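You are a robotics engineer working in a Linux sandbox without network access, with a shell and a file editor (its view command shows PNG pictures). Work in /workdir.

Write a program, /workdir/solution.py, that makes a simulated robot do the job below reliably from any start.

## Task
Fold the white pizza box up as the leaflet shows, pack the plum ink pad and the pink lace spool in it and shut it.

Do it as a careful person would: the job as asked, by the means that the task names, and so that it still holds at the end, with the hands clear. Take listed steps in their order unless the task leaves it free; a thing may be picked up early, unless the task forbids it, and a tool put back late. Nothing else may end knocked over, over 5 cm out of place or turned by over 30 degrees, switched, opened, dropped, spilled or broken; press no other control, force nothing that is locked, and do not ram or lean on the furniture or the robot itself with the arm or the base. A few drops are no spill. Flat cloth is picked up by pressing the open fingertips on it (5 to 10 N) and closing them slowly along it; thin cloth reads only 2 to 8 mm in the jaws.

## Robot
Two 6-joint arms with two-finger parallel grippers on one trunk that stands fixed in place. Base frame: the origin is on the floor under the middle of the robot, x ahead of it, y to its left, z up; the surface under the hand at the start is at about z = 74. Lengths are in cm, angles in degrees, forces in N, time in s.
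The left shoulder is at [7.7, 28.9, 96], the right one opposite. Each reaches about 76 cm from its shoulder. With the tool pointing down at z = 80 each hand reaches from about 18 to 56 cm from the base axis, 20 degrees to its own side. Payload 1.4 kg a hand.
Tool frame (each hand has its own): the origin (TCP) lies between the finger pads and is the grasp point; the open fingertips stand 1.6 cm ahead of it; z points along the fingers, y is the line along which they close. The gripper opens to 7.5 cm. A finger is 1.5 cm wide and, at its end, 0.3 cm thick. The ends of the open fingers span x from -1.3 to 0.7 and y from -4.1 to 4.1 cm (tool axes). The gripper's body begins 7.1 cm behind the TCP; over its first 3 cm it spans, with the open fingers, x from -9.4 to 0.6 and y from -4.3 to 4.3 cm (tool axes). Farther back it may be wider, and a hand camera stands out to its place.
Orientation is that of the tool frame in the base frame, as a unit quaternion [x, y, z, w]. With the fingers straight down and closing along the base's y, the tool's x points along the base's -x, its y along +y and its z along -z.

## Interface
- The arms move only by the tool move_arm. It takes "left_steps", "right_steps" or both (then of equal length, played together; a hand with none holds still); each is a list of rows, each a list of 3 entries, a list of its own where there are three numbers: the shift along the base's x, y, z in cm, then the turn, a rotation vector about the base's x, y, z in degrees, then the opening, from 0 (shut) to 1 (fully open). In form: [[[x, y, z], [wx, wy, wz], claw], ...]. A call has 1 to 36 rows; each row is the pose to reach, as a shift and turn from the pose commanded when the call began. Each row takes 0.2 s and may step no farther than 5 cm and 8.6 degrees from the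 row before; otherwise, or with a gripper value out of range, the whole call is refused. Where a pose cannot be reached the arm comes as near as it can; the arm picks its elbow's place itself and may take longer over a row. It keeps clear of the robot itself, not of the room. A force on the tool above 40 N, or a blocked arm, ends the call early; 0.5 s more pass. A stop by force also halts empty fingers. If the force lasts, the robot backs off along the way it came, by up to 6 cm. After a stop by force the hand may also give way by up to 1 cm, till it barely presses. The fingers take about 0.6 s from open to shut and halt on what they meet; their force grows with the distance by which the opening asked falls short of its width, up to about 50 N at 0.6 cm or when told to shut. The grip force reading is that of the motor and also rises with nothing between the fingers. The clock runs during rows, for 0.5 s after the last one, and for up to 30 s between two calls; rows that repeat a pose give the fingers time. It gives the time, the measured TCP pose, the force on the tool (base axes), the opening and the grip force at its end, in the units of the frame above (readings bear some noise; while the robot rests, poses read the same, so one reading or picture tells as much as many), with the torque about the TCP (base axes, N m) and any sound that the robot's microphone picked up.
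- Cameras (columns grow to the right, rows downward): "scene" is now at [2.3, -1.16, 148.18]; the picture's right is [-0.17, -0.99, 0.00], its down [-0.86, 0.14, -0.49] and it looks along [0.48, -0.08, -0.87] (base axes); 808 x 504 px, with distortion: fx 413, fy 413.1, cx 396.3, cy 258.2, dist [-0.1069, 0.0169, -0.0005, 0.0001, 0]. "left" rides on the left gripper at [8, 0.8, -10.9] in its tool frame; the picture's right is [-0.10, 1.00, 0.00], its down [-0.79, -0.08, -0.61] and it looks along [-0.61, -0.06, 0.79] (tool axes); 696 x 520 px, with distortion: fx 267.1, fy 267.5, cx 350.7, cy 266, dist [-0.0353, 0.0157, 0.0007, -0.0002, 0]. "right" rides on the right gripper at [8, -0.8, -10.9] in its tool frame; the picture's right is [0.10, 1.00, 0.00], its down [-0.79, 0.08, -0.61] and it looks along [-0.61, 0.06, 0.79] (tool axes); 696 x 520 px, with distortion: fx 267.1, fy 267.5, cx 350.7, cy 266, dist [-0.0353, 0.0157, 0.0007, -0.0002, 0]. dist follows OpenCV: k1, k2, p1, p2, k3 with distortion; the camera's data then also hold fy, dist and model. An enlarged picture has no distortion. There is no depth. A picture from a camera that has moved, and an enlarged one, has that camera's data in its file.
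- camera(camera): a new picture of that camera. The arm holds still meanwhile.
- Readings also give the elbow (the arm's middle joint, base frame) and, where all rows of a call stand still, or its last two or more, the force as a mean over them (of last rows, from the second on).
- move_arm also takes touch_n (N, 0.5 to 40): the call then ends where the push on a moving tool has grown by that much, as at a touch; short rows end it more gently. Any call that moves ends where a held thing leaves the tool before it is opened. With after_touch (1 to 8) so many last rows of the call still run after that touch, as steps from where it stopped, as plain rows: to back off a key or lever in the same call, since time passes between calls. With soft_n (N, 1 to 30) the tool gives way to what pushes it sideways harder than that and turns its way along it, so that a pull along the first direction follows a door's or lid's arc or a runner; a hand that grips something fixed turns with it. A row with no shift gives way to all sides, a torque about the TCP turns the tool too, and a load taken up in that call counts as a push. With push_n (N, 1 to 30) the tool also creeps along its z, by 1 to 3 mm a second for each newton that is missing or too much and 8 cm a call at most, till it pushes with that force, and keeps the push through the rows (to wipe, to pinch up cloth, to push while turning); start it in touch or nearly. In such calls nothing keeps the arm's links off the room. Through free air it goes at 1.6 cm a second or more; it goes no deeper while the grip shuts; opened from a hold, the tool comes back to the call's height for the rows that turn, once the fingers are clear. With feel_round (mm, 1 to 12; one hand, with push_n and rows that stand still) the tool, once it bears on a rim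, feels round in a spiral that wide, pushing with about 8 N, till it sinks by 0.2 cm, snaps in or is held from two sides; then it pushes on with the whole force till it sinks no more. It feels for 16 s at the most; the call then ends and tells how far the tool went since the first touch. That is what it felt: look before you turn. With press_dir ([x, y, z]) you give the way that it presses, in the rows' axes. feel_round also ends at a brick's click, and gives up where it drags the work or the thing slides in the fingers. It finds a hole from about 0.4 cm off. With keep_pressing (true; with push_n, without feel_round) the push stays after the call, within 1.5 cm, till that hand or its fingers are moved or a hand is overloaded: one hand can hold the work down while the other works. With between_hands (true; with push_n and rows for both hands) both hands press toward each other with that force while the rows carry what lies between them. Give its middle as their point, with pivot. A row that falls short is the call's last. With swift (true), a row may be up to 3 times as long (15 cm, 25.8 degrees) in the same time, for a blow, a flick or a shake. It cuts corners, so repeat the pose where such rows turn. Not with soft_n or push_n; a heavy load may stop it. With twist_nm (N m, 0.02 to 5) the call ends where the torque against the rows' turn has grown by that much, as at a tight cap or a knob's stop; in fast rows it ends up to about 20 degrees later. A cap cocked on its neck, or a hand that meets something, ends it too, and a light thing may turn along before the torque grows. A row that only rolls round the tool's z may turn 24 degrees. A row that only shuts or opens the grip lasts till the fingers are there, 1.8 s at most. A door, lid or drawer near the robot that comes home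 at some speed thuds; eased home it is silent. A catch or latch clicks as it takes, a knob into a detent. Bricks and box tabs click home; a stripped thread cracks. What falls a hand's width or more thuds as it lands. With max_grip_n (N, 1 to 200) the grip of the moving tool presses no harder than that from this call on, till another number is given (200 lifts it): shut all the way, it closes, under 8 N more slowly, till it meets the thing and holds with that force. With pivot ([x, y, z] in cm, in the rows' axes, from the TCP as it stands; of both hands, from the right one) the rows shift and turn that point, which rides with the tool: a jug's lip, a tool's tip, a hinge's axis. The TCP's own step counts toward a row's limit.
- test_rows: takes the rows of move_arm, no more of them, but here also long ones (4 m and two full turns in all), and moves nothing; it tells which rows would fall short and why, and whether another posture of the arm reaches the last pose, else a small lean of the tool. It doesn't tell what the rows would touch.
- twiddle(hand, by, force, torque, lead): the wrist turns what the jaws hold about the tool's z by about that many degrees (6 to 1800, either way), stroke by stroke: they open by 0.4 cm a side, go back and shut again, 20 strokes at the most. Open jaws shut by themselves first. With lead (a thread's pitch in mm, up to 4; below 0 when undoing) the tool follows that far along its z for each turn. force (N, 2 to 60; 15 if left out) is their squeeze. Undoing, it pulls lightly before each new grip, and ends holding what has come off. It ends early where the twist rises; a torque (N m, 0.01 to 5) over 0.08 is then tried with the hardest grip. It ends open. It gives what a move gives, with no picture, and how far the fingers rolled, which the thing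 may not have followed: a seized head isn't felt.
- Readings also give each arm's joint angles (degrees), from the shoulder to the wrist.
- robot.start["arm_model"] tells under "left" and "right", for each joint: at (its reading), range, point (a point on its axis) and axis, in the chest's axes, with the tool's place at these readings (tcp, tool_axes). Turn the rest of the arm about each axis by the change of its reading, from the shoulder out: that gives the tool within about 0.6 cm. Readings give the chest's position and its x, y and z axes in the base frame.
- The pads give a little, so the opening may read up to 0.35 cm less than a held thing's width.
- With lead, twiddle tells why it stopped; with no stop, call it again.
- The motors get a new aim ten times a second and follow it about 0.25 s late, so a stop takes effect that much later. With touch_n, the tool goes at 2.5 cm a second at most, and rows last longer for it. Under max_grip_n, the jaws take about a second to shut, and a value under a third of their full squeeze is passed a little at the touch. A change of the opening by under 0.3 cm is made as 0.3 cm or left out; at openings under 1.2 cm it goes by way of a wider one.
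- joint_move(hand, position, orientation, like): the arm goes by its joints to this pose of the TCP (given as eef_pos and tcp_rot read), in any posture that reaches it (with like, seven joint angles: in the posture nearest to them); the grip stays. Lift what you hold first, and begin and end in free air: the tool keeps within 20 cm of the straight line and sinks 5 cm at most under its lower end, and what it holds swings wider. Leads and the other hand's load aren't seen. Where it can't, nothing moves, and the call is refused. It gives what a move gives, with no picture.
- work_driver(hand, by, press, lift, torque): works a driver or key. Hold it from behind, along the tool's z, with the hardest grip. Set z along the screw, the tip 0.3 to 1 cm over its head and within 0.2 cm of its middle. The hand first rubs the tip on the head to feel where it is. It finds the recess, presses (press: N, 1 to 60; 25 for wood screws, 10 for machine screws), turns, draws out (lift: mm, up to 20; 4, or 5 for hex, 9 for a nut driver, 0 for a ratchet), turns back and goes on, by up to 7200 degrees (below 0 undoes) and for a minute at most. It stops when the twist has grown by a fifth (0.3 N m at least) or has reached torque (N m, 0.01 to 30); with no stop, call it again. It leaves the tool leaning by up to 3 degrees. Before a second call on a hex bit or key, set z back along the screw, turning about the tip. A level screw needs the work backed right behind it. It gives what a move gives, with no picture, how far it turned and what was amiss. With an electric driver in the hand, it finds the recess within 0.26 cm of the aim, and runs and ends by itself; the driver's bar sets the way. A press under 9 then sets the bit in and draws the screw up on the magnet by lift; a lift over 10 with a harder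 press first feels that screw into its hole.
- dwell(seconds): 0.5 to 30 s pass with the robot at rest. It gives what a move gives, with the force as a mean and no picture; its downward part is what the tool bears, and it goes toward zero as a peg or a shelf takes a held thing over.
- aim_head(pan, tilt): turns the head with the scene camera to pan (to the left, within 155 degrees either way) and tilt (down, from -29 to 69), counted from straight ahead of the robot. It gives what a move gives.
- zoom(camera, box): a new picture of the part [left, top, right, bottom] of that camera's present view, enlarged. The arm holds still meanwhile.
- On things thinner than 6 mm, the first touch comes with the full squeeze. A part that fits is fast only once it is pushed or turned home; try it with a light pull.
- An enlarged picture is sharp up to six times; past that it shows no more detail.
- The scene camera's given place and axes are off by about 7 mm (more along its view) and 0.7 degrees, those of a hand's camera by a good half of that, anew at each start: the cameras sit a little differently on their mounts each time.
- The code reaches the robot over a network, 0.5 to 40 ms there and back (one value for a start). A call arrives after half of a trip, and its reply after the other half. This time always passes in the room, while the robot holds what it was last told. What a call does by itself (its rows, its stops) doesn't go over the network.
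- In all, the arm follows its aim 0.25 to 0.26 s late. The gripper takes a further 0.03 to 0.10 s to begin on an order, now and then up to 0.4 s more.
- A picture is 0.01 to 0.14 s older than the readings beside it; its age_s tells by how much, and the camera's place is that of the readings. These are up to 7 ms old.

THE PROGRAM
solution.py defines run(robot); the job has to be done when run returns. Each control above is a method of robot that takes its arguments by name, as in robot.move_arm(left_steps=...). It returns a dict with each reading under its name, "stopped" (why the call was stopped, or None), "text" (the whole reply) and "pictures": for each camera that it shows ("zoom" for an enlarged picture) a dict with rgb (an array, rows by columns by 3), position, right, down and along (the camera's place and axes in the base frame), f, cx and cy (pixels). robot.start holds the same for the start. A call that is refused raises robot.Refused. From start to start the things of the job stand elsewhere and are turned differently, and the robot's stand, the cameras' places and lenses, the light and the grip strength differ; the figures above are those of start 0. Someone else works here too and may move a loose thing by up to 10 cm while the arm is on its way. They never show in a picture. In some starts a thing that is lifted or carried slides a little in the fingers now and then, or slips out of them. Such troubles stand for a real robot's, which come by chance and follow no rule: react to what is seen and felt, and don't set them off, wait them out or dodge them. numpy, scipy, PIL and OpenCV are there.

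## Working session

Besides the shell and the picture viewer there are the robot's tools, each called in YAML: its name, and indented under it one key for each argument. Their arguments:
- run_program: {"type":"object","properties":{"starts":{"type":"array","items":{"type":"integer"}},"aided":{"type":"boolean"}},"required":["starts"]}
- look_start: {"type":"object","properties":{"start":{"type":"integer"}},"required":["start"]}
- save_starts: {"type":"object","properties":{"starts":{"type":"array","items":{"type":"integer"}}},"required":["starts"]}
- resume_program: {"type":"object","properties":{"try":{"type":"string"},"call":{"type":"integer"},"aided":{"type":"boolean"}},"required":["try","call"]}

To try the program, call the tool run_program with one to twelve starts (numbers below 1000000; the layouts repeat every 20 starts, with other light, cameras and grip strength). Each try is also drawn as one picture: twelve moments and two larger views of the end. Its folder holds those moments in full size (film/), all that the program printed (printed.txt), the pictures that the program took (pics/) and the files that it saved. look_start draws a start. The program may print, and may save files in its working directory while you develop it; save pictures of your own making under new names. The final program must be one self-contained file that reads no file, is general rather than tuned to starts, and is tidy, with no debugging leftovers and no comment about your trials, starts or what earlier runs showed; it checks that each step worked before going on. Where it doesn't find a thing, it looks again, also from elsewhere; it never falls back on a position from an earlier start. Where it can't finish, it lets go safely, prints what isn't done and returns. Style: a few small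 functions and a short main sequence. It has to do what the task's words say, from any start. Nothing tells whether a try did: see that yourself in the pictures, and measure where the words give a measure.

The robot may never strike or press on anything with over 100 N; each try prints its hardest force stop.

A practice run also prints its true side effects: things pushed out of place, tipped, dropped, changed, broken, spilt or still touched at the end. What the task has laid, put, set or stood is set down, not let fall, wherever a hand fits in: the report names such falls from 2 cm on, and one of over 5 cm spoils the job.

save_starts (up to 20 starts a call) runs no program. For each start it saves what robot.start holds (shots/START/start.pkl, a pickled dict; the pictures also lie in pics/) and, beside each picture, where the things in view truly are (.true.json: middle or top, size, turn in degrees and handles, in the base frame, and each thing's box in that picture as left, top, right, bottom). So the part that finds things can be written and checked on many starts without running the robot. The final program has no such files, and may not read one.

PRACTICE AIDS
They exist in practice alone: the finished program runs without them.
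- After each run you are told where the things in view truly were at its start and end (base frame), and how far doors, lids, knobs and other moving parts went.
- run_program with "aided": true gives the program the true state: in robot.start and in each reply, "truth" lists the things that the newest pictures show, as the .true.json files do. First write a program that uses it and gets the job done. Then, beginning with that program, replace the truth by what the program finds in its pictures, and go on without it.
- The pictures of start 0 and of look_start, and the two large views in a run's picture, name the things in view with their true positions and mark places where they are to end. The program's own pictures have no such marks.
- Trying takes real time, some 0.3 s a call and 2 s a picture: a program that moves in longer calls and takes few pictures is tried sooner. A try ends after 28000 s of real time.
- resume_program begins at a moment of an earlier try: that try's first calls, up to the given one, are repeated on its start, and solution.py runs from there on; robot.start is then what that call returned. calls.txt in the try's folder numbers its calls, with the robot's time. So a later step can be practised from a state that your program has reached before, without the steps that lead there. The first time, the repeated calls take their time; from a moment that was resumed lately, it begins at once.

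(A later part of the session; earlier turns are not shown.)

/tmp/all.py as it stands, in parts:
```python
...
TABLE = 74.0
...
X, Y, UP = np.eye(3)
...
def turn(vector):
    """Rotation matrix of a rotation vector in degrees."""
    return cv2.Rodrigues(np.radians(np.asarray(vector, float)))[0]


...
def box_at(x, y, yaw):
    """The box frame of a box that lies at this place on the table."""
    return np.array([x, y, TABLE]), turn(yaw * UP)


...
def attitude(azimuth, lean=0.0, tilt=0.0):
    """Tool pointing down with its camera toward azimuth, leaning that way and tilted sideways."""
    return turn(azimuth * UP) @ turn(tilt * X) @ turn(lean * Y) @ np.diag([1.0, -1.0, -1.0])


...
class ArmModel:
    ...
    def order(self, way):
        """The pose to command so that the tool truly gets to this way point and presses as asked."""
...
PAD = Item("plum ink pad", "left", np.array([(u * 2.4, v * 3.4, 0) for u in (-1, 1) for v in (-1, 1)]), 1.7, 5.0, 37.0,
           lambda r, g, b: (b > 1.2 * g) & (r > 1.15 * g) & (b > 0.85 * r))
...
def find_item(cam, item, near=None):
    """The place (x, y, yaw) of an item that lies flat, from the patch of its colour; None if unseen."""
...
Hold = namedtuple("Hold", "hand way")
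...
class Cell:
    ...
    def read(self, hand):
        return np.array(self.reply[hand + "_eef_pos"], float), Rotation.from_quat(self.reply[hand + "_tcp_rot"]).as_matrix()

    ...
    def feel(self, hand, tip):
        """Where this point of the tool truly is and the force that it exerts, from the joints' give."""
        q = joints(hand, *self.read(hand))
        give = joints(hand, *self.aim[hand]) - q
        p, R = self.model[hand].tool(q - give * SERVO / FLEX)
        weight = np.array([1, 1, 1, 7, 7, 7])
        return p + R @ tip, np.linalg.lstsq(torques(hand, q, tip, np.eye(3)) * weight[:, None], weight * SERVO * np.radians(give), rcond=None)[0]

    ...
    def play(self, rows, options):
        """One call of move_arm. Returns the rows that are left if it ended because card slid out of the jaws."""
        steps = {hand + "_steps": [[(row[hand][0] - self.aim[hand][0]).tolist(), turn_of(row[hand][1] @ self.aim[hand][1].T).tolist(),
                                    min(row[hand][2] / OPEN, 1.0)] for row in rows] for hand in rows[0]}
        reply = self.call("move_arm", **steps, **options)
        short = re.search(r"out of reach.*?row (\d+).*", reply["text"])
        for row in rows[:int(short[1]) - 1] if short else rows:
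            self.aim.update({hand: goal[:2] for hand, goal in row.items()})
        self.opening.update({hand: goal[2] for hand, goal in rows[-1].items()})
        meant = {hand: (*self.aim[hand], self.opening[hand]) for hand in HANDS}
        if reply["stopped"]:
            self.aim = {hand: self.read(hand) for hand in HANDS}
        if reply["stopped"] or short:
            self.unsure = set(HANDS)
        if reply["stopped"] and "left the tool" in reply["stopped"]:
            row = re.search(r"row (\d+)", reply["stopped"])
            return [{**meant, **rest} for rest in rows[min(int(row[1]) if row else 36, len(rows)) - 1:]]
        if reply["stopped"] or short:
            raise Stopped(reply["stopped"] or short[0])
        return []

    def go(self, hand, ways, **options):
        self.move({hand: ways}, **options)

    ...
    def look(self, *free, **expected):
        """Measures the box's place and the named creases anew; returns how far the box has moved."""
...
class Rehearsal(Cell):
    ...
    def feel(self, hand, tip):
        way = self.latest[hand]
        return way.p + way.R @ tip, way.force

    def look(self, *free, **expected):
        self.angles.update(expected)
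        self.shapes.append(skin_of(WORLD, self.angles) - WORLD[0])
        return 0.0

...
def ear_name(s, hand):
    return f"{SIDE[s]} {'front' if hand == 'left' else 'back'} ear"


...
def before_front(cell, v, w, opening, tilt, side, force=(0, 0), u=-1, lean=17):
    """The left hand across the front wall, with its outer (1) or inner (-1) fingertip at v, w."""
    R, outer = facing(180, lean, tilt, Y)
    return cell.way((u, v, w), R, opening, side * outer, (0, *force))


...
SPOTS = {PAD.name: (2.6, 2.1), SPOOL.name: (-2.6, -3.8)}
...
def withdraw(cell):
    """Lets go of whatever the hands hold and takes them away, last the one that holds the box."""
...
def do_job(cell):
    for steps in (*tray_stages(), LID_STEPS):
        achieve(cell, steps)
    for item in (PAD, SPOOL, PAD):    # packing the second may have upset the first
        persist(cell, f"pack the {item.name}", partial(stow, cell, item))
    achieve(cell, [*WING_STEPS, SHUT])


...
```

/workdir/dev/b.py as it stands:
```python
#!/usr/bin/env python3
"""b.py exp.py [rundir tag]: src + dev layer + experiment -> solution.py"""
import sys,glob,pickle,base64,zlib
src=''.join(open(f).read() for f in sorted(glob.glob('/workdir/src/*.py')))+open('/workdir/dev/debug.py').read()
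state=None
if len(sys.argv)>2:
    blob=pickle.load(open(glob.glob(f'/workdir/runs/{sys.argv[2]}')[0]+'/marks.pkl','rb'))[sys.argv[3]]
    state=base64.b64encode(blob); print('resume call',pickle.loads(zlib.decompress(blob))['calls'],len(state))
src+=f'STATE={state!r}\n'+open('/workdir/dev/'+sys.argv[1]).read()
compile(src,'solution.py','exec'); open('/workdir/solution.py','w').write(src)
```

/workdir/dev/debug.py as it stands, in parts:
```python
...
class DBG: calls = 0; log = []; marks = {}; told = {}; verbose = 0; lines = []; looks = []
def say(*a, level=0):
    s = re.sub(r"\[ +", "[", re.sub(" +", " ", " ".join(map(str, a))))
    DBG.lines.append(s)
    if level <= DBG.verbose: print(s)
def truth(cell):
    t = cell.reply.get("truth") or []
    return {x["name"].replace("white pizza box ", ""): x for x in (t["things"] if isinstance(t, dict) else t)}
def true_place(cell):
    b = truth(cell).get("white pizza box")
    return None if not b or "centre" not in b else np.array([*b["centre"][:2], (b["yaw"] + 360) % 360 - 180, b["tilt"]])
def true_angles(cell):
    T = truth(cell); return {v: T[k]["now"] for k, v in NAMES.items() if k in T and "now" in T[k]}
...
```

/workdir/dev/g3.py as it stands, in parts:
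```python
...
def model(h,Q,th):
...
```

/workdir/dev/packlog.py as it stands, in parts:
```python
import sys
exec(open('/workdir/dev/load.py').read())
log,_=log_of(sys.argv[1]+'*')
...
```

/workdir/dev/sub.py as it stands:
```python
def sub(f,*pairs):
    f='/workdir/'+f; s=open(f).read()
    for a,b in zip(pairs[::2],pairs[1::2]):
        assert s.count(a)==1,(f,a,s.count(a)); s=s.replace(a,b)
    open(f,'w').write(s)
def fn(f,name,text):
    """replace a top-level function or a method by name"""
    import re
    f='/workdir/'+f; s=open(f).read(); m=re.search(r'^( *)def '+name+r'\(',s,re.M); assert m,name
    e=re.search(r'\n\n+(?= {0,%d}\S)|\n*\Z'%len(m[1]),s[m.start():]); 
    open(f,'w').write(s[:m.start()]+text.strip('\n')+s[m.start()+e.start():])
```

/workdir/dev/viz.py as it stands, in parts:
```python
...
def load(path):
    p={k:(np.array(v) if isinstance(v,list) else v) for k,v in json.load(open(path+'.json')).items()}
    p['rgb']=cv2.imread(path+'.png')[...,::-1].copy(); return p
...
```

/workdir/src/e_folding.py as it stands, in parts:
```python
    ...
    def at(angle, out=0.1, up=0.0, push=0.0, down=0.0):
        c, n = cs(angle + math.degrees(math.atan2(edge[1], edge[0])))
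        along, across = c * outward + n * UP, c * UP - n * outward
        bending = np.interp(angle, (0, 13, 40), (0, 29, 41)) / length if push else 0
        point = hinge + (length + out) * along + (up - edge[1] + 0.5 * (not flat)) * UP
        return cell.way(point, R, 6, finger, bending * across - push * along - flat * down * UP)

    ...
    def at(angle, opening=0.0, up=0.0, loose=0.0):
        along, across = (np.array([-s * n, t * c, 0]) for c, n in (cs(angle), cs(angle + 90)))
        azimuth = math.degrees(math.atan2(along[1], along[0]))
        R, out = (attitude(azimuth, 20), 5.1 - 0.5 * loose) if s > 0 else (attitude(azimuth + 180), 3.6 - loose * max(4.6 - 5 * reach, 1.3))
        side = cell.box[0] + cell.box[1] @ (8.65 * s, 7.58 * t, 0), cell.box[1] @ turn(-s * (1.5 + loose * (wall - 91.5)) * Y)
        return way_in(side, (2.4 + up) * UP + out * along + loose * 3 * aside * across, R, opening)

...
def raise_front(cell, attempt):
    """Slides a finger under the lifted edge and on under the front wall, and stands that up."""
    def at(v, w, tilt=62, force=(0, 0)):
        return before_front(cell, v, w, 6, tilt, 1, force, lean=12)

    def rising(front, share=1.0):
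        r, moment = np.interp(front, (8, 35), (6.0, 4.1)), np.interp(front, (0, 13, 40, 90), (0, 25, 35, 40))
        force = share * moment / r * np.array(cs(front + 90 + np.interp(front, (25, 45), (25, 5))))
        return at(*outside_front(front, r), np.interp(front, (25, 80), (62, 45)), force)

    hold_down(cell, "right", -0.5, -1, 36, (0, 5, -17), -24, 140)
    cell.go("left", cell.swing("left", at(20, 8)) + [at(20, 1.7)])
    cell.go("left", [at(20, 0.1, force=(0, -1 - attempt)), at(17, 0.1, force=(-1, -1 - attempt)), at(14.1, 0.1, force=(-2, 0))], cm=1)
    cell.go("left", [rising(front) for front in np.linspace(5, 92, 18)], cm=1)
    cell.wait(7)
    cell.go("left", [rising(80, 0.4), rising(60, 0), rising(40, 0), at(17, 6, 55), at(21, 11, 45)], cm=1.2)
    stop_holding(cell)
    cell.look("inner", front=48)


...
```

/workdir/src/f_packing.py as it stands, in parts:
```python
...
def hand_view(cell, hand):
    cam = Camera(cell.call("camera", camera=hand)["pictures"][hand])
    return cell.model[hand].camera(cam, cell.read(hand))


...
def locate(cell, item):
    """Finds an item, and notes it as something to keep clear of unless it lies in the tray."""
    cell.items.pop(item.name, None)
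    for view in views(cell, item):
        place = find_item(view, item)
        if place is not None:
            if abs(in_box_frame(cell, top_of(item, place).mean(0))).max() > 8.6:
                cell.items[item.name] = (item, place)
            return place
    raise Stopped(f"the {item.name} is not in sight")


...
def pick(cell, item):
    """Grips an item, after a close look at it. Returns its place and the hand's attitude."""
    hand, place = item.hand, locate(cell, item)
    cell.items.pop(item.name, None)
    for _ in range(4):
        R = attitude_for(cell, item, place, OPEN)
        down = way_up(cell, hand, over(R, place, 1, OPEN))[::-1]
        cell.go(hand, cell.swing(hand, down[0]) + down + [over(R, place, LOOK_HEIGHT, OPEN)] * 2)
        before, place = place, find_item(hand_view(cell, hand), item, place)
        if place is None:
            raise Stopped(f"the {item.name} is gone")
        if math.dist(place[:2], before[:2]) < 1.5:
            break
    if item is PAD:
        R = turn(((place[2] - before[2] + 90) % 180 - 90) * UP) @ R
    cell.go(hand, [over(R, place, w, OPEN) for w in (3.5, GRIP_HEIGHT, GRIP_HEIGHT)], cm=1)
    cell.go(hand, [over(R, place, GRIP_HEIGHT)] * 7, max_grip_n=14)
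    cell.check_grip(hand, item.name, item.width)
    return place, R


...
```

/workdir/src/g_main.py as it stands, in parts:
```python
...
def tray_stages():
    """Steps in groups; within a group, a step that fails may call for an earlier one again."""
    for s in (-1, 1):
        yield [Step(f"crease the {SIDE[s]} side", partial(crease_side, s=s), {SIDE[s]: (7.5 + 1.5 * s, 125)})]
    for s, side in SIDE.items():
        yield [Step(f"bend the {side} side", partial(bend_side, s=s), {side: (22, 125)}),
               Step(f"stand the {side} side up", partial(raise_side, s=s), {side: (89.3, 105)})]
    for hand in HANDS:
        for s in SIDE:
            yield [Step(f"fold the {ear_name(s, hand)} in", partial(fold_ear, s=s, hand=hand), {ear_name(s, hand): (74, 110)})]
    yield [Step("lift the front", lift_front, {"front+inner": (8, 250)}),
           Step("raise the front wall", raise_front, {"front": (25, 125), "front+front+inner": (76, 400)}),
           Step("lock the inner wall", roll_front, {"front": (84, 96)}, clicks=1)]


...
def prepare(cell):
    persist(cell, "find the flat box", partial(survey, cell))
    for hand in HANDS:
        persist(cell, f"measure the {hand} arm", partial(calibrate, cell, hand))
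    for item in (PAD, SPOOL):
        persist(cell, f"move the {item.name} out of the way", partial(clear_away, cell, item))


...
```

```bash
cd /workdir && grep -h "== lift the front" runs/*/trace.txt | sed 's/.*front=/front=/' | sort | uniq -c | sort -k3 | head -60 | awk '{printf "%s %s %s %s; ", $1,$2,$3,$4}'; cat > /tmp/e.py <<'E'
exec(open('/workdir/dev/sub.py').read())
sub('src/e_folding.py','''    cell.go("left", [at(20, 0.1, force=(0, -1 - attempt)), at(17, 0.1, force=(-1, -1 - attempt)), at(14.1, 0.1, force=(-2, 0))], cm=1)
''','''    cell.go("left", [at(20, -0.5)] * 2, cm=0.6)
    clear = cell.feel("left", at(20, 0).tip)[0][2] - TABLE + 0.25 - 0.05 * attempt    # pushed along on the table, the fingertip would jam
    cell.go("left", [at(20, clear + 0.1), at(17, clear), at(14.1, clear, force=(-2, 0))], cm=1)
''')
sub('src/f_packing.py','''    cell.items.pop(item.name, None)
    for _ in range(4):
''','''    in_tray = not cell.items.pop(item.name, None)
    for _ in range(4):
''','''        before, place = place, find_item(hand_view(cell, hand), item, place)
''','''        before, place = place, place if in_tray else find_item(hand_view(cell, hand), item, place)
''','''    """Grips an item, after a close look at it. Returns its place and the hand's attitude."""''',
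'''    """Grips an item, after a close look at it unless the tray's walls would hide it. Returns its place and the hand's attitude."""''')
E
python3 /tmp/e.py; diff -r src bak/src_126
```

```text
1 front=0/0 inner=-1/0 NOT; 1 front=-0/-0 inner=0/0 NOT; 1 front=0/0 inner=0/0 NOT; 1 front=0/-0 inner=10/3 ; 1 front=0/-0 inner=12/10 ; 1 front=0/0 inner=12/10 ; 1 front=0/1 inner=12/14 ; 1 front=0/-0 inner=12/5 ; 1 front=0/0 inner=14/11 ; 1 front=0/-0 inner=14/9 ; 4 front=0/0 inner=15/11 ; 1 front=0/0 inner=15/13 ; 1 front=0/0 inner=15/7 ; 1 front=0/1 inner=15/7 ; 1 front=0/0 inner=15/9 ; 2 front=0/0 inner=16/10 ; 1 front=0/0 inner=16/11 ; 1 front=0/1 inner=16/5 ; 1 front=0/0 inner=17/11 ; 1 front=0/-0 inner=17/11 ; 1 front=0/0 inner=17/13 ; 1 front=0/0 inner=17/9 ; 1 front=0/0 inner=18/10 ; 1 front=0/0 inner=18/11 ; 1 front=-1/0 inner=18/13 ; 1 front=0/0 inner=19/11 ; 1 front=-1/0 inner=2/0 NOT; 1 front=0/1 inner=29/15 ; 1 front=0/1 inner=29/19 ; 1 front=-0/1 inner=29/24 ; 1 front=0/1 inner=30/3 ; 1 front=0/0 inner=9/2 ; 1 == lift the; 1 front=0/0 top=14/-0 ; 1 front=0 top=15/1 ; 1 front=13/9 top=21/20 ; 1 front=-2/0 top=35/4 ; 1 front=0/1 top=54/4 ; diff -r src/e_folding.py bak/src_126/e_folding.py
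183,185c183
<     cell.go("left", [at(20, -0.5)] * 2, cm=0.6)
<     clear = cell.feel("left", at(20, 0).tip)[0][2] - TABLE + 0.25 - 0.05 * attempt    # pushed along on the table, the fingertip would jam
<     cell.go("left", [at(20, clear + 0.1), at(17, clear), at(14.1, clear, force=(-2, 0))], cm=1)
---
>     cell.go("left", [at(20, 0.1, force=(0, -1 - attempt)), at(17, 0.1, force=(-1, -1 - attempt)), at(14.1, 0.1, force=(-2, 0))], cm=1)
diff -r src/f_packing.py bak/src_126/f_packing.py
98c98
<     """Grips an item, after a close look at it unless the tray's walls would hide it. Returns its place and the hand's attitude."""
---
>     """Grips an item, after a close look at it. Returns its place and the hand's attitude."""
100c100
<     in_tray = not cell.items.pop(item.name, None)
---
>     cell.items.pop(item.name, None)
105c105
<         before, place = place, place if in_tray else find_item(hand_view(cell, hand), item, place)
---
>         before, place = place, find_item(hand_view(cell, hand), item, place)
```

```bash
cd /workdir && cat > dev/x10.py <<'E'
def experiment(cell):
    global hold_down, pack
    DBG.verbose = 0
    cell.box = box_at(40.1, 6.05, 0.3)
    def at(v, w, tilt=62, force=(0, 0)):
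        return before_front(cell, v, w + off, 6, tilt, 1, force, lean=12)
    off = 0
    cell.aim["left"] = cell.model["left"].order(at(20, 1.7))
    cell.opening["left"] = 6
    for off in (-0.4, 0.3):
        cell.go("left", [at(20, -0.5)] * 2, cm=0.6)
        clear = cell.feel("left", at(20, 0).tip)[0][2] - TABLE + 0.25 - off
        cell.go("left", [at(20, clear + 0.1), at(17, clear), at(14.1, clear, force=(-2, 0))], cm=1)
        tip, force = cell.feel("left", at(20, 0).tip)
        print(off, clear + off, (tip - cell.box[0]) @ cell.box[1], force, np.array(cell.reply["left_wrist_force"]), [a for k, a in true_angles(cell).items() if k in ("front", "top", "inner")])
        cell.go("left", [at(15, 0.6), at(20, 0.8), at(22, 5), at(20, 1.7)], cm=1)
    cell.aim["right"] = cell.read("right")
    cell.hold = Hold("right", None); withdraw(cell); cell.look()
    _pack, seen = pack, set()
    def pack(cell, item):
        keep = SPOTS[item.name]
        if item.name not in seen: SPOTS[item.name] = (2.6, 3.2) if item is PAD else (-5.0, -3.8)
        seen.add(item.name)
        try: _pack(cell, item)
        finally: SPOTS[item.name] = keep
        say("packed", item.name, [(x["centre"], x["yaw"]) for k, x in truth(cell).items() if k == item.name], true_place(cell))
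    do_job(cell)
E
python3 dev/b.py x10.py 129_start4015 "lift the front"
```

```text
resume call 292 88596
```

resume_program:
  try: "128_start4015"
  call: 293
  aided: true

```text
start 4015: the program ran to its end; ended at 1304 s after 191 calls; force stops 1, the hardest at 43 N; side effects: kit box front is still touched; kit box inner is still touched; picture: runs/134_start4015/film.png
truly, at the start (base frame, cm): white pizza box middle [26.8, 3.4, 74.1], turned -161.0 degrees; plum ink pad middle [32.6, 37.9, 74.8], turned -57.0 degrees; white pizza box inside top [26.9, 3.3, 74.3], turned -161.0 degrees; pink lace spool middle [37.7, -35.1, 74.9], turned -106.0 degrees; white pizza box back wall middle [30.2, -6.3, 74.1], turned to -0.0 degrees (shut 90.0, open 0.0); white pizza box right back ear middle [19.7, -9.9, 74.1], turned to 0.0 degrees (shut 90.0, open 0.0); white pizza box front wall middle [23.5, 13.2, 74.1], turned to -0.0 degrees (shut 90.0, open 0.0); white pizza box wall top middle [22.6, 15.8, 74.1], turned to -0.0 degrees (shut 90.0, open 0.0); white pizza box lid middle [33.3, -15.6, 74.1], turned to 0.0 degrees (shut 90.0, open 0.0); white pizza box right lid wing middle [23.9, -19.2, 74.1], turned to 0.0 degrees (shut 90.0, open 0.0); white pizza box inner wall middle [21.7, 18.3, 74.1], turned to 0.0 degrees (shut 90.0, open 0.0); white pizza box right side middle [16.4, -0.1, 74.1], turned to 0.0 degrees (shut 90.0, open 0.0); white pizza box left front ear middle [33.9, 16.9, 74.1], turned to -0.0 degrees (shut 90.0, open 0.0); white pizza box left side middle [37.3, 7.0, 74.1], turned to 0.0 degrees (shut 90.0, open 0.0); white pizza box left back ear middle [40.6, -2.7, 74.1], turned to 0.0 degrees (shut 90.0, open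 0.0); white pizza box left lid wing middle [42.9, -12.7, 74.1], turned to 0.0 degrees (shut 90.0, open 0.0)
truly, at the end (base frame, cm): white pizza box middle [44.6, 21.7, 74.2], turned 171.0 degrees; plum ink pad middle [32.6, 37.9, 74.8], turned -57.0 degrees; white pizza box inside top [44.6, 21.5, 74.3], turned 171.0 degrees; pink lace spool middle [37.7, -35.1, 74.9], turned -106.0 degrees; white pizza box inner wall middle [45.8, 28.8, 76.6], turned to 92.0 degrees (shut 90.0, open 0.0); white pizza box front wall middle [45.9, 29.5, 76.6], turned to 90.0 degrees (shut 90.0, open 0.0); white pizza box wall top middle [45.8, 29.1, 79.0], turned to 88.6 degrees (shut 90.0, open 0.0); white pizza box right front ear middle [40.2, 30.1, 76.6], turned to 89.6 degrees (shut 90.0, open 0.0); white pizza box left front ear middle [51.4, 28.2, 76.5], turned to 89.6 degrees (shut 90.0, open 0.0); white pizza box right side middle [36.0, 23.1, 76.6], turned to 89.2 degrees (shut 90.0, open 0.0); white pizza box left side middle [53.1, 20.3, 76.6], turned to 91.3 degrees (shut 90.0, open 0.0); white pizza box right back ear middle [37.3, 14.8, 76.6], turned to 81.3 degrees (shut 90.0, open 0.0); white pizza box left back ear middle [49.2, 13.2, 76.5], turned to 89.1 degrees (shut 90.0, open 0.0); white pizza box back wall middle [42.9, 11.5, 74.4], turned to 6.7 degrees (shut 90.0, open 0.0); white pizza box lid middle [42.1, 7.0, 81.8], turned to 66.0 degrees (shut 90.0, open 0.0); white pizza box right lid wing middle [32.2, 8.5, 82.1], turned to -0.8 degrees (shut 90.0, open 0.0)
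truly, parts that move: white pizza box back wall turns from 90 (shut) to 0 (open) degrees: -0 at the start, -1.3 to 20.8 on the way, 6.7 at the end; white pizza box right back ear turns from 90 (shut) to 0 (open) degrees: 0 at the start, 0 to 89.5 on the way, 81.3 at the end; white pizza box front wall turns from 90 (shut) to 0 (open) degrees: -0 at the start, -0 to 91.4 on the way, 90 at the end; white pizza box wall top turns from 90 (shut) to 0 (open) degrees: -0 at the start, -0 to 96.4 on the way, 88.6 at the end; white pizza box lid turns from 90 (shut) to 0 (open) degrees: 0 at the start, -0.3 to 117.7 on the way, 66 at the end; white pizza box right lid wing turns from 90 (shut) to 0 (open) degrees: 0 at the start, -0.8 to 1.2 on the way, -0.8 at the end; white pizza box inner wall turns from 90 (shut) to 0 (open) degrees: 0 at the start, 0 to 108.7 on the way, 92 at the end; white pizza box right side turns from 90 (shut) to 0 (open) degrees: 0 at the start, 0 to 92 on the way, 89.2 at the end
-0.4 0.29217272057650234 [-1.27 13.93  0.26] [0.59 0.81 1.5 ] [ 1.5  2.6 -1.8] [3.9, 7.2, 11.5]
0.3 0.3027008398002664 [-1.22 13.82  0.31] [0.22 2.48 2.36] [ 2.5  1.9 -3.8] [4.2, 7.3, 11.6]
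#308 hold_down<raise_front STOP stopped in row 7 (right hand): the force on the tool passed its limit at 43 N (the readings are from after the []
Stopped: stopped in row 7 (right hand): the force on the tool passed 
Broke off an attempt to raise the front wall: stopped in row 7 (right hand): the force on the tool passed its limit at 43 N (the readings are from after the stop); the commanded pose is now the measured one
== raise the front wall #304-314 at [40. 6. 0.] front=5/0 inner=13/11 NOT DONE
== raise the front wall #314-329 at [40. 6. 1.] front=48/52 inner=25/11 
== lock the inner wall #329-364 at [40. 4. -4.] front=90/89 
== raise the back wall #364-380 at [41. 6. -4.] back=5/6 lid=56/61 NOT DONE
== raise the back wall #380-402 at [43. 12. 3.] back=-7/7 lid=71/65 NOT DONE
== raise the back wall #402-415 at [43. 14. 3.] back=-7/7 lid=71/66 NOT DONE
== raise the back wall #415-428 at [43. 18. 3.] back=-2/7 lid=64/66 NOT DONE
== raise the back wall #428-441 at [43. 20. 3.] back=5/7 lid=59/66 NOT DONE
== raise the back wall #441-454 at [45. 23. -9.] back=26/7 lid=33/66 
== fold the near wing in #454-462 at [45. 23. -9.] nw=-13/-1 NOT DONE
== fold the near wing in #462-470 at [45. 22. -9.] nw=-7/-1 NOT DONE
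== raise the back wall #470-483 at [46. 25. -15.] back=18/7 lid=44/66 NOT DONE
ENDED: raise the back wall
calls 483 real 986s
```

```bash
cd /workdir && sed -n '/#296/,/== raise the back wall #380/p' runs/134_start4015/trace.txt | cut -c1-200; echo ------; awk '/== lock the inner/,/== raise the back wall/' runs/129_start4015/trace.txt | cut -c1-200
```

```text
#296 L[-0.71 19.95 3.43]|6 w6.0 [39.3 5.2 0. 0. ]
#297 L[-0.93 13.89 3.75]|5 w6.0 [39.3 5.2 0. 0. ] front=4
#298 L[-0.73 19.93 5.43]|2 w6.0 [39.3 5.3 0. 0. ] front=1
#299 back_off<withdraw [39.3 5.3 0. 0. ]
#300 park<withdraw [39.3 5.3 0. 0. ]
#301 back_off<withdraw [38.4 3.6 0. 0. ]
#302 park<withdraw [38.4 3.6 0. 0. ]
#304 look [38.9 4.4 0.3] [0.5 0.8 0.3] fit 1.00
#305 hold_down<raise_front R[-2.18 -4.03 8.17]|2 w0.0 [38.4 3.6 0. 0. ] F[ 1.4 0.5 13.6]
#306 look [38.9 4.4 0.3] [0.5 0.8 0.3] fit 0.99
#307 hold_down<raise_front R[-1.5 -2.33 1.31]|32 w0.0 [39.3 5.5 0. 0. ] F[ 4. 6.9 -7.2]
#308 hold_down<raise_front R[-1.39 -1.8 1.7 ]|10 w0.0 [39.3 5.7 0. 0. ]
#308 hold_down<raise_front STOP stopped in row 7 (right hand): the force on the tool passed its limit at 43 N (the readings are from after the []
Stopped: stopped in row 7 (right hand): the force on the tool passed 
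#309 park<withdraw<break_off [39.3 5.7 0. 0. ]
#311 back_off<withdraw<break_of [39.1 5.4 0. 0. ] near=89 nbe=80
#312 park<withdraw<break_off [39.1 5.4 0. 0. ]
#314 look [39.5 6.1 0.5] [0.4 0.7 0.5] fit 0.99 front=5/0 inner=13/11
== raise the front wall #304-314 at [40. 6. 0.] front=5/0 inner=13/11 NOT DONE
MARK failed 314 314
#315 hold_down<raise_front R[-0.34 -1.81 10.67]|2 w0.0 [39.1 5.4 0. 0. ] F[ 0.8 3.5 -4.5]
#316 look [39.5 6.2 0.5] [0.4 0.8 0.5] fit 0.99
#317 hold_down<raise_front R[-0.35 -1.73 1.81]|5 w0.0 [39.1 5.5 0. 0. ] F[ 0.6 2.4 -3.6]
#318 hold_down<raise_front R[-0.61 -1.86 1.42]|22 w0.0 [39.1 5.5 0. 0. ] F[ -0.2 4.6 -17.7]
#319 raise_front L[-0.76 20.09 5.14]|4 w6.0 [39.1 5.5 0. 0. ]
#320 raise_front L[-0.71 19.93 3.39]|8 w6.0 [39.1 5.5 0. 0. ]
#321 raise_front L[-0.93 14. 3.79]|4 w6.0 [39.1 5.5 0. 0. ] front=4
#322 raise_front L[-1.17 6.82 8.21]|25 w6.0 [39.1 5.5 0. 0. ] ffe=114 nfe=114 front=91
#324 raise_front L[-0.83 19.89 14.14]|2 w6.0 [39.2 5.4 0. 0. ] ffe=90 nfe=90 front=52
#325 park<stop_holding<raise_fr [39.2 5.4 0. 0. ]
#326 let_go<stop_holding<raise_ R[-0.5 -1.69 2.52]|3 w0.0 [39.2 5.5 0. 0. ]
#327 let_go<stop_holding<raise_ R[-0.35 -1.68 10.59]|6 w0.0 [39.2 5.5 0. 0. ]
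#328 park<let_go<stop_holding<r [39.2 5.5 0. 0. ]
#329 look [39.5 6.2 0.6] [0.3 0.7 0.6] fit 0.98 inner=25/11 front=48/52
== raise the front wall #314-329 at [40. 6. 1.] front=48/52 inner=25/11 
MARK raise the front wall 329
#330 pinch_wall<carry<make_room L[-8.31 -0.25 12.27]|4 w4.0 [39.2 5.5 0. 0. ]
#331 look [39.5 6.3 0.6] [0.3 0.8 0.6] fit 0.98
#332 pinch_wall<carry<make_room L[-8.37 -0.35 4.44]|2 w0.2 [38.9 5.5 0. 0. ] near=92
#333 pinch_wall<carry<make_room L[-8.37 -0.35 4.44]|2 w0.2 [38.9 5.5 0. 0. ]
#334 carry<make_room L[-7.55 -1.21 4.47]|5 w0.2 [39.8 4.1 -4. 0. ]
#335 release_wall<carry<make_ro L[-8.38 -0.26 12.05]|2 w3.0 [39.8 4.1 -4. 0. ]
#336 park<release_wall<carry<ma [39.8 4.1 -4. 0. ]
#337 look [40.3 4.9 -3.7] [0.5 0.8 0.3] fit 0.99
#338 hold_down<roll_front R[-1.41 -4.38 10.28]|5 w0.0 [39.8 4.1 -4. 0. ] F[-0.4 -0.9 1.8]
#339 look [40.3 4.9 -3.7] [0.5 0.8 0.3] fit 0.99
#340 hold_down<roll_front R[-1.24 -4.21 1.82]|6 w0.0 [39.9 4.2 -4. 0. ] F[ 0.6 2.7 -4. ]
#341 hold_down<roll_front R[-1.55 -4.3 1.47]|20 w0.0 [39.9 4.2 -4. 0. ] F[ -0.3 3.1 -14.7]
#342 roll_front L[-5.58 20.51 4.7 ]|4 w4.0 [39.9 4.2 -4. 0. ]
#343 roll_front L[-5.42 9.42 6.59]|3 w4.6 [39.9 4.3 -4. 0. ] front=90 top=10 inner=14
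#344 roll_front L[-4.91 6.3 5.28]|29 w3.1 [39.9 4.2 -4. 0. ] ffe=105 nfe=105 top=62 inner=56
#346 roll_front L[-5.46 8.98 6.14]|3 w4.6 [39.9 4.2 -4. 0. ] front=82 top=37 inner=37
#347 roll_front L[-4.81 6.68 4.81]|3 w3.3 [39.7 4.3 -4. 0. ] front=88 top=68 inner=65
#347 roll_front STOP stopped in row 20 (left hand): the held thing left the tool; the commanded pose is now the measured one []
#348 roll_front L[-5. 6.8 4.28]|1 w2.9 R[-1.21 -3.8 1.87]|3 w0.0 [39.4 4.3 -4. 0. ] front=90 top=76 inner=68
#348 roll_front STOP stopped in row 10 (left hand): the held thing left the tool; the commanded pose is now the measured one []
#349 roll_front L[-4.81 6.4 3.76]|13 w2.9 R[-1.38 -4.13 1.42]|19 w0.0 [39.5 4.2 -5. 0. ] top=79
#350 press<roll_front L[-5.11 7.02 3.4 ]|2 w2.7 [39.4 4.2 -5. 0. ] front=88 top=90 inner=63
#350 press<roll_front STOP stopped in row 7 (left hand): the held thing left the tool; the commanded pose is now the measured one []
#351 press<roll_front L[-5.13 6.7 2.97]|28 w2.7 R[-1.35 -4.06 1.44]|13 w0.0 [39.4 4.2 -5. 0. ] front=90 top=93 inner=59
#352 press<roll_front L[-5.07 6.65 3.36]|10 w2.5 [39.4 4.1 -5. 0. ] top=96
#353 press<roll_front L[-5.09 6.83 3.42]|5 w2.5 [39.4 4.1 -5. 0. ]
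#354 let_go<roll_front R[-1.69 -4.56 2.19]|2 w0.0 [39.4 3.8 -5. 0. ]
#355 let_go<roll_front R[-1.7 -4.5 10.13]|3 w0.0 [39.4 3.8 -5. 0. ]
#356 park<let_go<roll_front [39.4 3.7 -5. 0. ] front=89
#358 press<roll_front L[-4.67 7. 3.82]|6 w0.9 [39.8 3.3 -4. 0. ] top=70 inner=109
#359 press<roll_front L[-4.87 7.01 2.94]|23 w1.2 [39.8 3.6 -3. 0. ] front=90 top=89 inner=90 heard: click, click
#360 press<roll_front L[-4.62 6.76 3.14]|4 w1.8 [39.8 3.1 -4. 0. ] near=90
#361 roll_front L[-4.73 6.13 14.44]|3 w6.0 [39.8 3.1 -4. 0. ]
#362 park<roll_front [39.8 3.1 -4. 0. ]
#364 look [40.4 3.8 -3.7] [0.6 0.7 0.3] fit 0.99 front=90/89
== lock the inner wall #329-364 at [40. 4. -4.] front=90/89 
MARK lock the inner wall 364
#365 pinch_wall<raise_back L[-0.81 7.56 10.85]|6 w4.0 [39.8 3.1 -4. 0. ]
#366 look [40.4 3.8 -3.7] [0.6 0.7 0.3] fit 0.99
#367 pinch_wall<raise_back L[-0.7 7.46 2.96]|1 w0.9 [39.8 2.9 -4. 0. ]
#368 pinch_wall<raise_back L[-0.7 7.46 2.95]|1 w0.9 [39.8 2.9 -4. 0. ]
#369 raise_back L[-0.64 8.43 2.97]|6 w0.9 [39.8 3.3 -4. 14. ]
#370 raise_back R[0.28 -29.25 6.93]|5 w0.0 [39.8 3.3 -4. 14. ]
#371 raise_back L[-0.55 7.25 3.08]|2 w0.9 R[0.28 -28.25 9.37]|3 w0.0 [39.9 2.6 -4. 2. ] lid=13 flap=2
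#372 raise_back [39.9 2.7 -4. 2. ] lid=37
#373 raise_back R[0.04 -12.98 8.88]|4 w0.0 [39.9 3.3 -4. 0. ] back=16 lid=80
#374 raise_back R[0.16 -7.97 8.78]|5 w0.0 [39.9 3.4 -4. 0. ] back=21 lid=111
#376 raise_back [39.9 3.3 -4. 0. ] back=6 lid=62
#377 park<raise_back [39.9 3.3 -4. 0. ]
#380 look [40.5 6. -3.7] [0.6 2.8 0.3] fit 0.91 back=5/6 lid=56/61
== raise the back wall #364-380 at [41. 6. -4.] back=5/6 lid=56/61 NOT DONE
MARK failed 380 380
#381 pinch_wall<carry<make_room L[-0.59 7.29 3. ]|5 w0.9 [39.9 4.6 -4. 0. ]
#382 carry<make_room L[1.15 10.4 3.03]|4 w0.9 [42.7 7.8 3. 0. ]
#383 look [43.2 10.4 2.3] [0.5 2.6 -0.7] fit 0.92 back=8/6 lid=52/61
#384 release_wall<carry<make_ro L[-0.64 5.87 10.6 ]|3 w3.0 [42.7 7.8 3. 0. ]
#385 park<release_wall<carry<ma [42.7 7.8 3. 0. ]
#386 look [43.2 10.3 2.8] [0.5 2.5 -0.2] fit 0.89
#387 pinch_wall<raise_back L[-0.8 7.6 11.04]|4 w4.0 [42.7 7.8 3. 0. ]
#388 look [43.2 10.3 2.5] [0.5 2.5 -0.5] fit 0.90
#389 pinch_wall<raise_back L[-0.64 7.41 2.9 ]|5 w0.9 [42.7 9.3 2. 0. ] lid=60
#390 pinch_wall<raise_back L[-0.64 7.41 2.9 ]|5 w0.9 [42.7 9.3 2. 0. ]
#391 raise_back L[-0.65 8.34 2.93]|5 w0.9 [42.7 9.7 2. 14. ]
#392 raise_back R[0.23 -29. 6.93]|6 w0.0 [42.6 9.8 3. 14. ]
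#393 raise_back L[-0.61 7.57 3.03]|5 w0.9 R[0.28 -28. 9.45]|3 w0.0 [42.8 9.6 2. 1. ]
#394 raise_back [42.8 9.6 2. 1. ]
#395 raise_back R[0.15 -13.07 8.75]|5 w0.0 [42.8 9.6 2. 1. ] back=8 lid=91
#396 raise_back R[0.02 -8.05 8.74]|6 w0.0 [42.8 9.7 2. 1. ] back=16 lid=116
#398 raise_back [42.8 9.7 2. 0. ] back=7 lid=65
#399 park<raise_back [42.8 9.7 2. 0. ]
#402 look [43.2 12.2 2.7] [0.4 2.5 0.7] fit 0.90 back=-7/7 lid=71/65
== raise the back wall #380-402 at [43. 12. 3.] back=-7/7 lid=71/65 NOT DONE
------
== lock the inner wall #306-334 at [39. 2. 6.] front=90/89 
MARK lock the inner wall 334
#335 pinch_wall<carry<make_room L[-0.8 7.55 11.14]|1 w4.0 [38.4 1.3 6. 0. ]
#336 look [39.2 2.1 6. ] [0.8 0.8 -0. ] fit 1.00
#337 pinch_wall<carry<make_room L[-0.67 7.57 3.07]|1 w0.9 [38.4 1.1 6. 0. ] inner=91
#338 pinch_wall<carry<make_room L[-0.67 7.57 3.06]|2 w0.9 [38.4 1.1 6. 0. ]
#339 carry<make_room L[1.42 11.01 3.03]|4 w0.9 [39.4 4.5 0. 0. ]
#340 look [40.2 5.4 0.3] [0.8 0.8 0.3] fit 1.00 back=-0/-0 lid=0/0
#341 pinch_wall<raise_back L[-0.57 7.45 3. ]|4 w0.9 [39.6 4.5 0. 0. ]
#342 raise_back L[-0.67 8.34 3.02]|4 w0.9 [39.6 4.8 1. 14. ]
#343 raise_back R[0.27 -29.17 6.89]|5 w0.0 [39.5 4.8 1. 14. ]
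#344 raise_back L[-0.64 7.26 3.05]|5 w0.9 R[0.26 -28.24 9.4 ]|5 w0.0 [39.5 4.1 0. 2. ] lid=12 flap=2
#345 raise_back [39.5 4.4 0. 2. ]
#346 raise_back R[0.13 -13.12 8.8 ]|4 w0.0 [39.4 4.9 0. 0. ] back=60 lid=9
#347 raise_back R[0.23 -8.1 8.74]|4 w0.0 [39.4 5. 0. 0. ] back=91 lid=13
#349 raise_back [39.4 4.9 0. 0. ] back=42 lid=0
#350 park<raise_back [39.4 4.8 0. 0. ]
#352 look [40.2 5.6 0.2] [0.8 0.8 0.2] fit 1.00 back=42/42 lid=-1/-0
== raise the back wall #334-352 at [40. 6. 0.] back=42/42 lid=-1/-0 
```

View /workdir/runs/134_start4015/film.png

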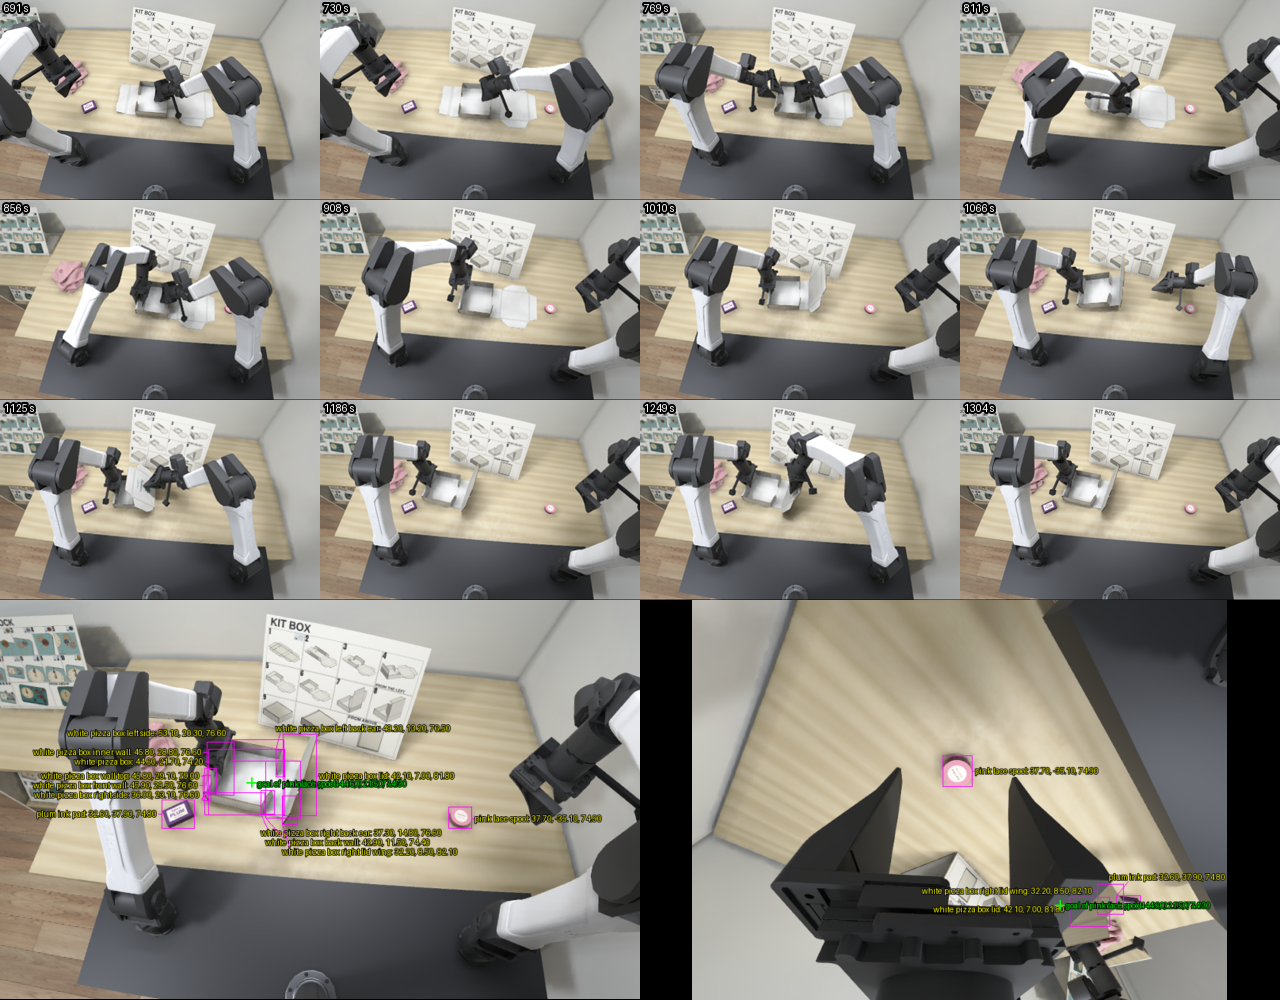

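```bash
cd /workdir && cat > /tmp/v.py <<'E'
exec(open('/workdir/dev/load.py').read())
import os
NAMES = {"left back ear": "fbe", "right back ear": "nbe", "back wall": "back", "lid": "lid"}
for d in sorted(glob.glob('/workdir/runs/*/log.pkl')):
    run=d.split('/')[-2]
    if int(run[:3])<95: continue
    try: log,_=pickle.load(open(d,'rb'))
    except Exception as e: continue
    cur={};out=[];n_=0
    for n,c,w,aim,r in log:
        t=r.get('truth') or []; t=t['things'] if isinstance(t,dict) else t
        for x in t:
            k=x['name'].replace('white pizza box ','')
            if k in NAMES and 'now' in x: cur[NAMES[k]]=x['now']
        if w.startswith('raise_back') and c=='move_arm':
            if not out: out.append(f"fbe={cur.get('fbe')} nbe={cur.get('nbe')}")
            out.append(f"{cur.get('back',0):.0f}/{cur.get('lid',0):.0f}")
    if out and cur: print(run,*out[:1],*out[3:9])
E
python3 /tmp/v.py; grep -h "back ear in #" runs/*/trace.txt | sed 's/.*be=//' | sort | uniq -c | awk '{printf "%s×%s%s ", $1,$2,$3}'
```

```text
095_start31 fbe=89.6 nbe=88.7 -1/12 -1/13 60/8 91/12 42/0
095_start44 fbe=89.6 nbe=89.0 -1/12 -1/13 62/8 91/16 42/5
096_start33 fbe=90.1 nbe=89.1 -1/12 -1/13 60/8 91/12 42/0 47/50
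096_start48 fbe=90.3 nbe=89.1 -1/12 -1/13 58/8 91/11 42/0
096_start57 fbe=89.2 nbe=89.4 -1/12 -1/13 62/8 91/16 42/4
097_start33 fbe=89.8 nbe=89.2 -1/12 -1/13 60/8 91/11 41/-0
097_start35 fbe=89.1 nbe=89.0 -1/12 -1/13 63/8 91/18 42/6
097_start45 fbe=89.7 nbe=88.8 -1/12 -1/13 62/10 91/22 43/9
097_start46 fbe=89.6 nbe=89.5 -1/12 -1/13 59/8 90/10 42/0
098_start40 fbe=89.0 nbe=88.5 -1/12 -1/13 58/8 91/12 41/-0
098_start41 fbe=89.3 nbe=89.4 -1/12 -1/13 60/14 91/18 42/6
098_start42 fbe=89.1 nbe=89.5 -1/12 -1/13 63/8 91/16 42/5
098_start50 fbe=88.8 nbe=89.3 -1/12 -1/13 62/9 91/18 42/6
098_start52 fbe=89.4 nbe=89.0 -1/12 -1/13 61/8 91/15 42/0
098_start66 fbe=89.5 nbe=88.9 -1/12 -1/13 60/10 91/14 42/2
124_start246 fbe=89.6 nbe=88.9 -1/12 -1/13 62/8 91/14 42/0
129_start4005 fbe=89.6 nbe=88.7 -1/12 -1/13 60/8 90/11 42/0
129_start4015 fbe=89.3 nbe=89.2 -1/12 -1/13 60/9 91/13 42/0
134_start4015 fbe=89.3 nbe=79.9 -1/13 -1/37 16/80 21/111 6/62 6/60
1×-23/-25NOT 1×-39/-41NOT 1×-41/-43NOT 1×-42NOT 1×-43NOT 1×-45NOT 1×83/83 3×84 2×89 10×90 12×90 3×90/89 3×90/89 1×90/90 1×90/90 6×91 14×91 1×91/89 1×91/90 3×91/90 1×92 8×92 2×92/90 
```

```bash
cd /workdir && for f in runs/*/trace.txt; do grep -H "== fold the .* ear in #" $f | sed 's/runs.//; s/.trace.txt:==//; s/ fold the//; s/ ear in #[0-9-]* at \[.*\]//' ; done | awk '{split($4,a,"="); split(a[2],b,"/"); if (b[1]<88 || b[1]>93) print}' | tail -40
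```

```text
062_start22 far front ffe=83/83
062_start22 near front nfe=85/83
062_start22 far back fbe=84
062_start22 near back nbe=83/83
066_start22 far front ffe=84/84
066_start22 near front nfe=85/84
066_start22 far back fbe=84
066_start22 near back nbe=84
074_start22 near front nfe=119/-25
094_start20 far front ffe=-40/-40 NOT DONE
094_start20 near front nfe=-25/-26 NOT DONE
094_start29 near back nbe=-39/-41 NOT DONE
094_start38 far front ffe=-38/-40 NOT DONE
096_start33 far front ffe=-41/-42 NOT DONE
096_start33 far back fbe=-43 NOT DONE
096_start35 far front ffe=-39/-40 NOT DONE
096_start35 near front nfe=-34/-32 NOT DONE
096_start48 far back fbe=-45 NOT DONE
096_start57 near back nbe=-41/-43 NOT DONE
097_start33 far back fbe=-42 NOT DONE
097_start35 near front nfe=-36/-37 NOT DONE
097_start46 far front ffe=-41/-40 NOT DONE
097_start46 near front nfe=-22/-25 NOT DONE
097_start46 near back nbe=-23/-25 NOT DONE
```

```bash
cd /workdir && cat > /tmp/e.py <<'E'
exec(open('/workdir/dev/sub.py').read())
sub('src/g_main.py','{ear_name(s, hand): (74, 110)}','{ear_name(s, hand): (84, 110)}')
E
python3 /tmp/e.py
cat > dev/x11.py <<'E'
def experiment(cell):
    global pack
    DBG.verbose=-1
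    _pack, seen = pack, set()
    def pack(cell, item):
        keep = SPOTS[item.name]
        if item.name not in seen: SPOTS[item.name] = (2.6, 3.15) if item is PAD else (-2.0, -3.8)
        seen.add(item.name)
        try: _pack(cell, item)
        finally: SPOTS[item.name] = keep
        cell.look("back", "lid")
        tp = true_place(cell)
        print("packed", item.name, [(turn(-tp[2] * UP) @ (np.array(x["centre"]) - [*tp[:2], 74]), x["yaw"] - tp[2]) for k, x in truth(cell).items() if k == item.name])
    try: prepare(cell); do_job(cell); print("ALL DONE", DBG.calls)
    except Unfinished as why: withdraw(cell); print("UNFINISHED", why, DBG.calls)
E
python3 dev/b.py x11.py
```

```text
(no output)
```

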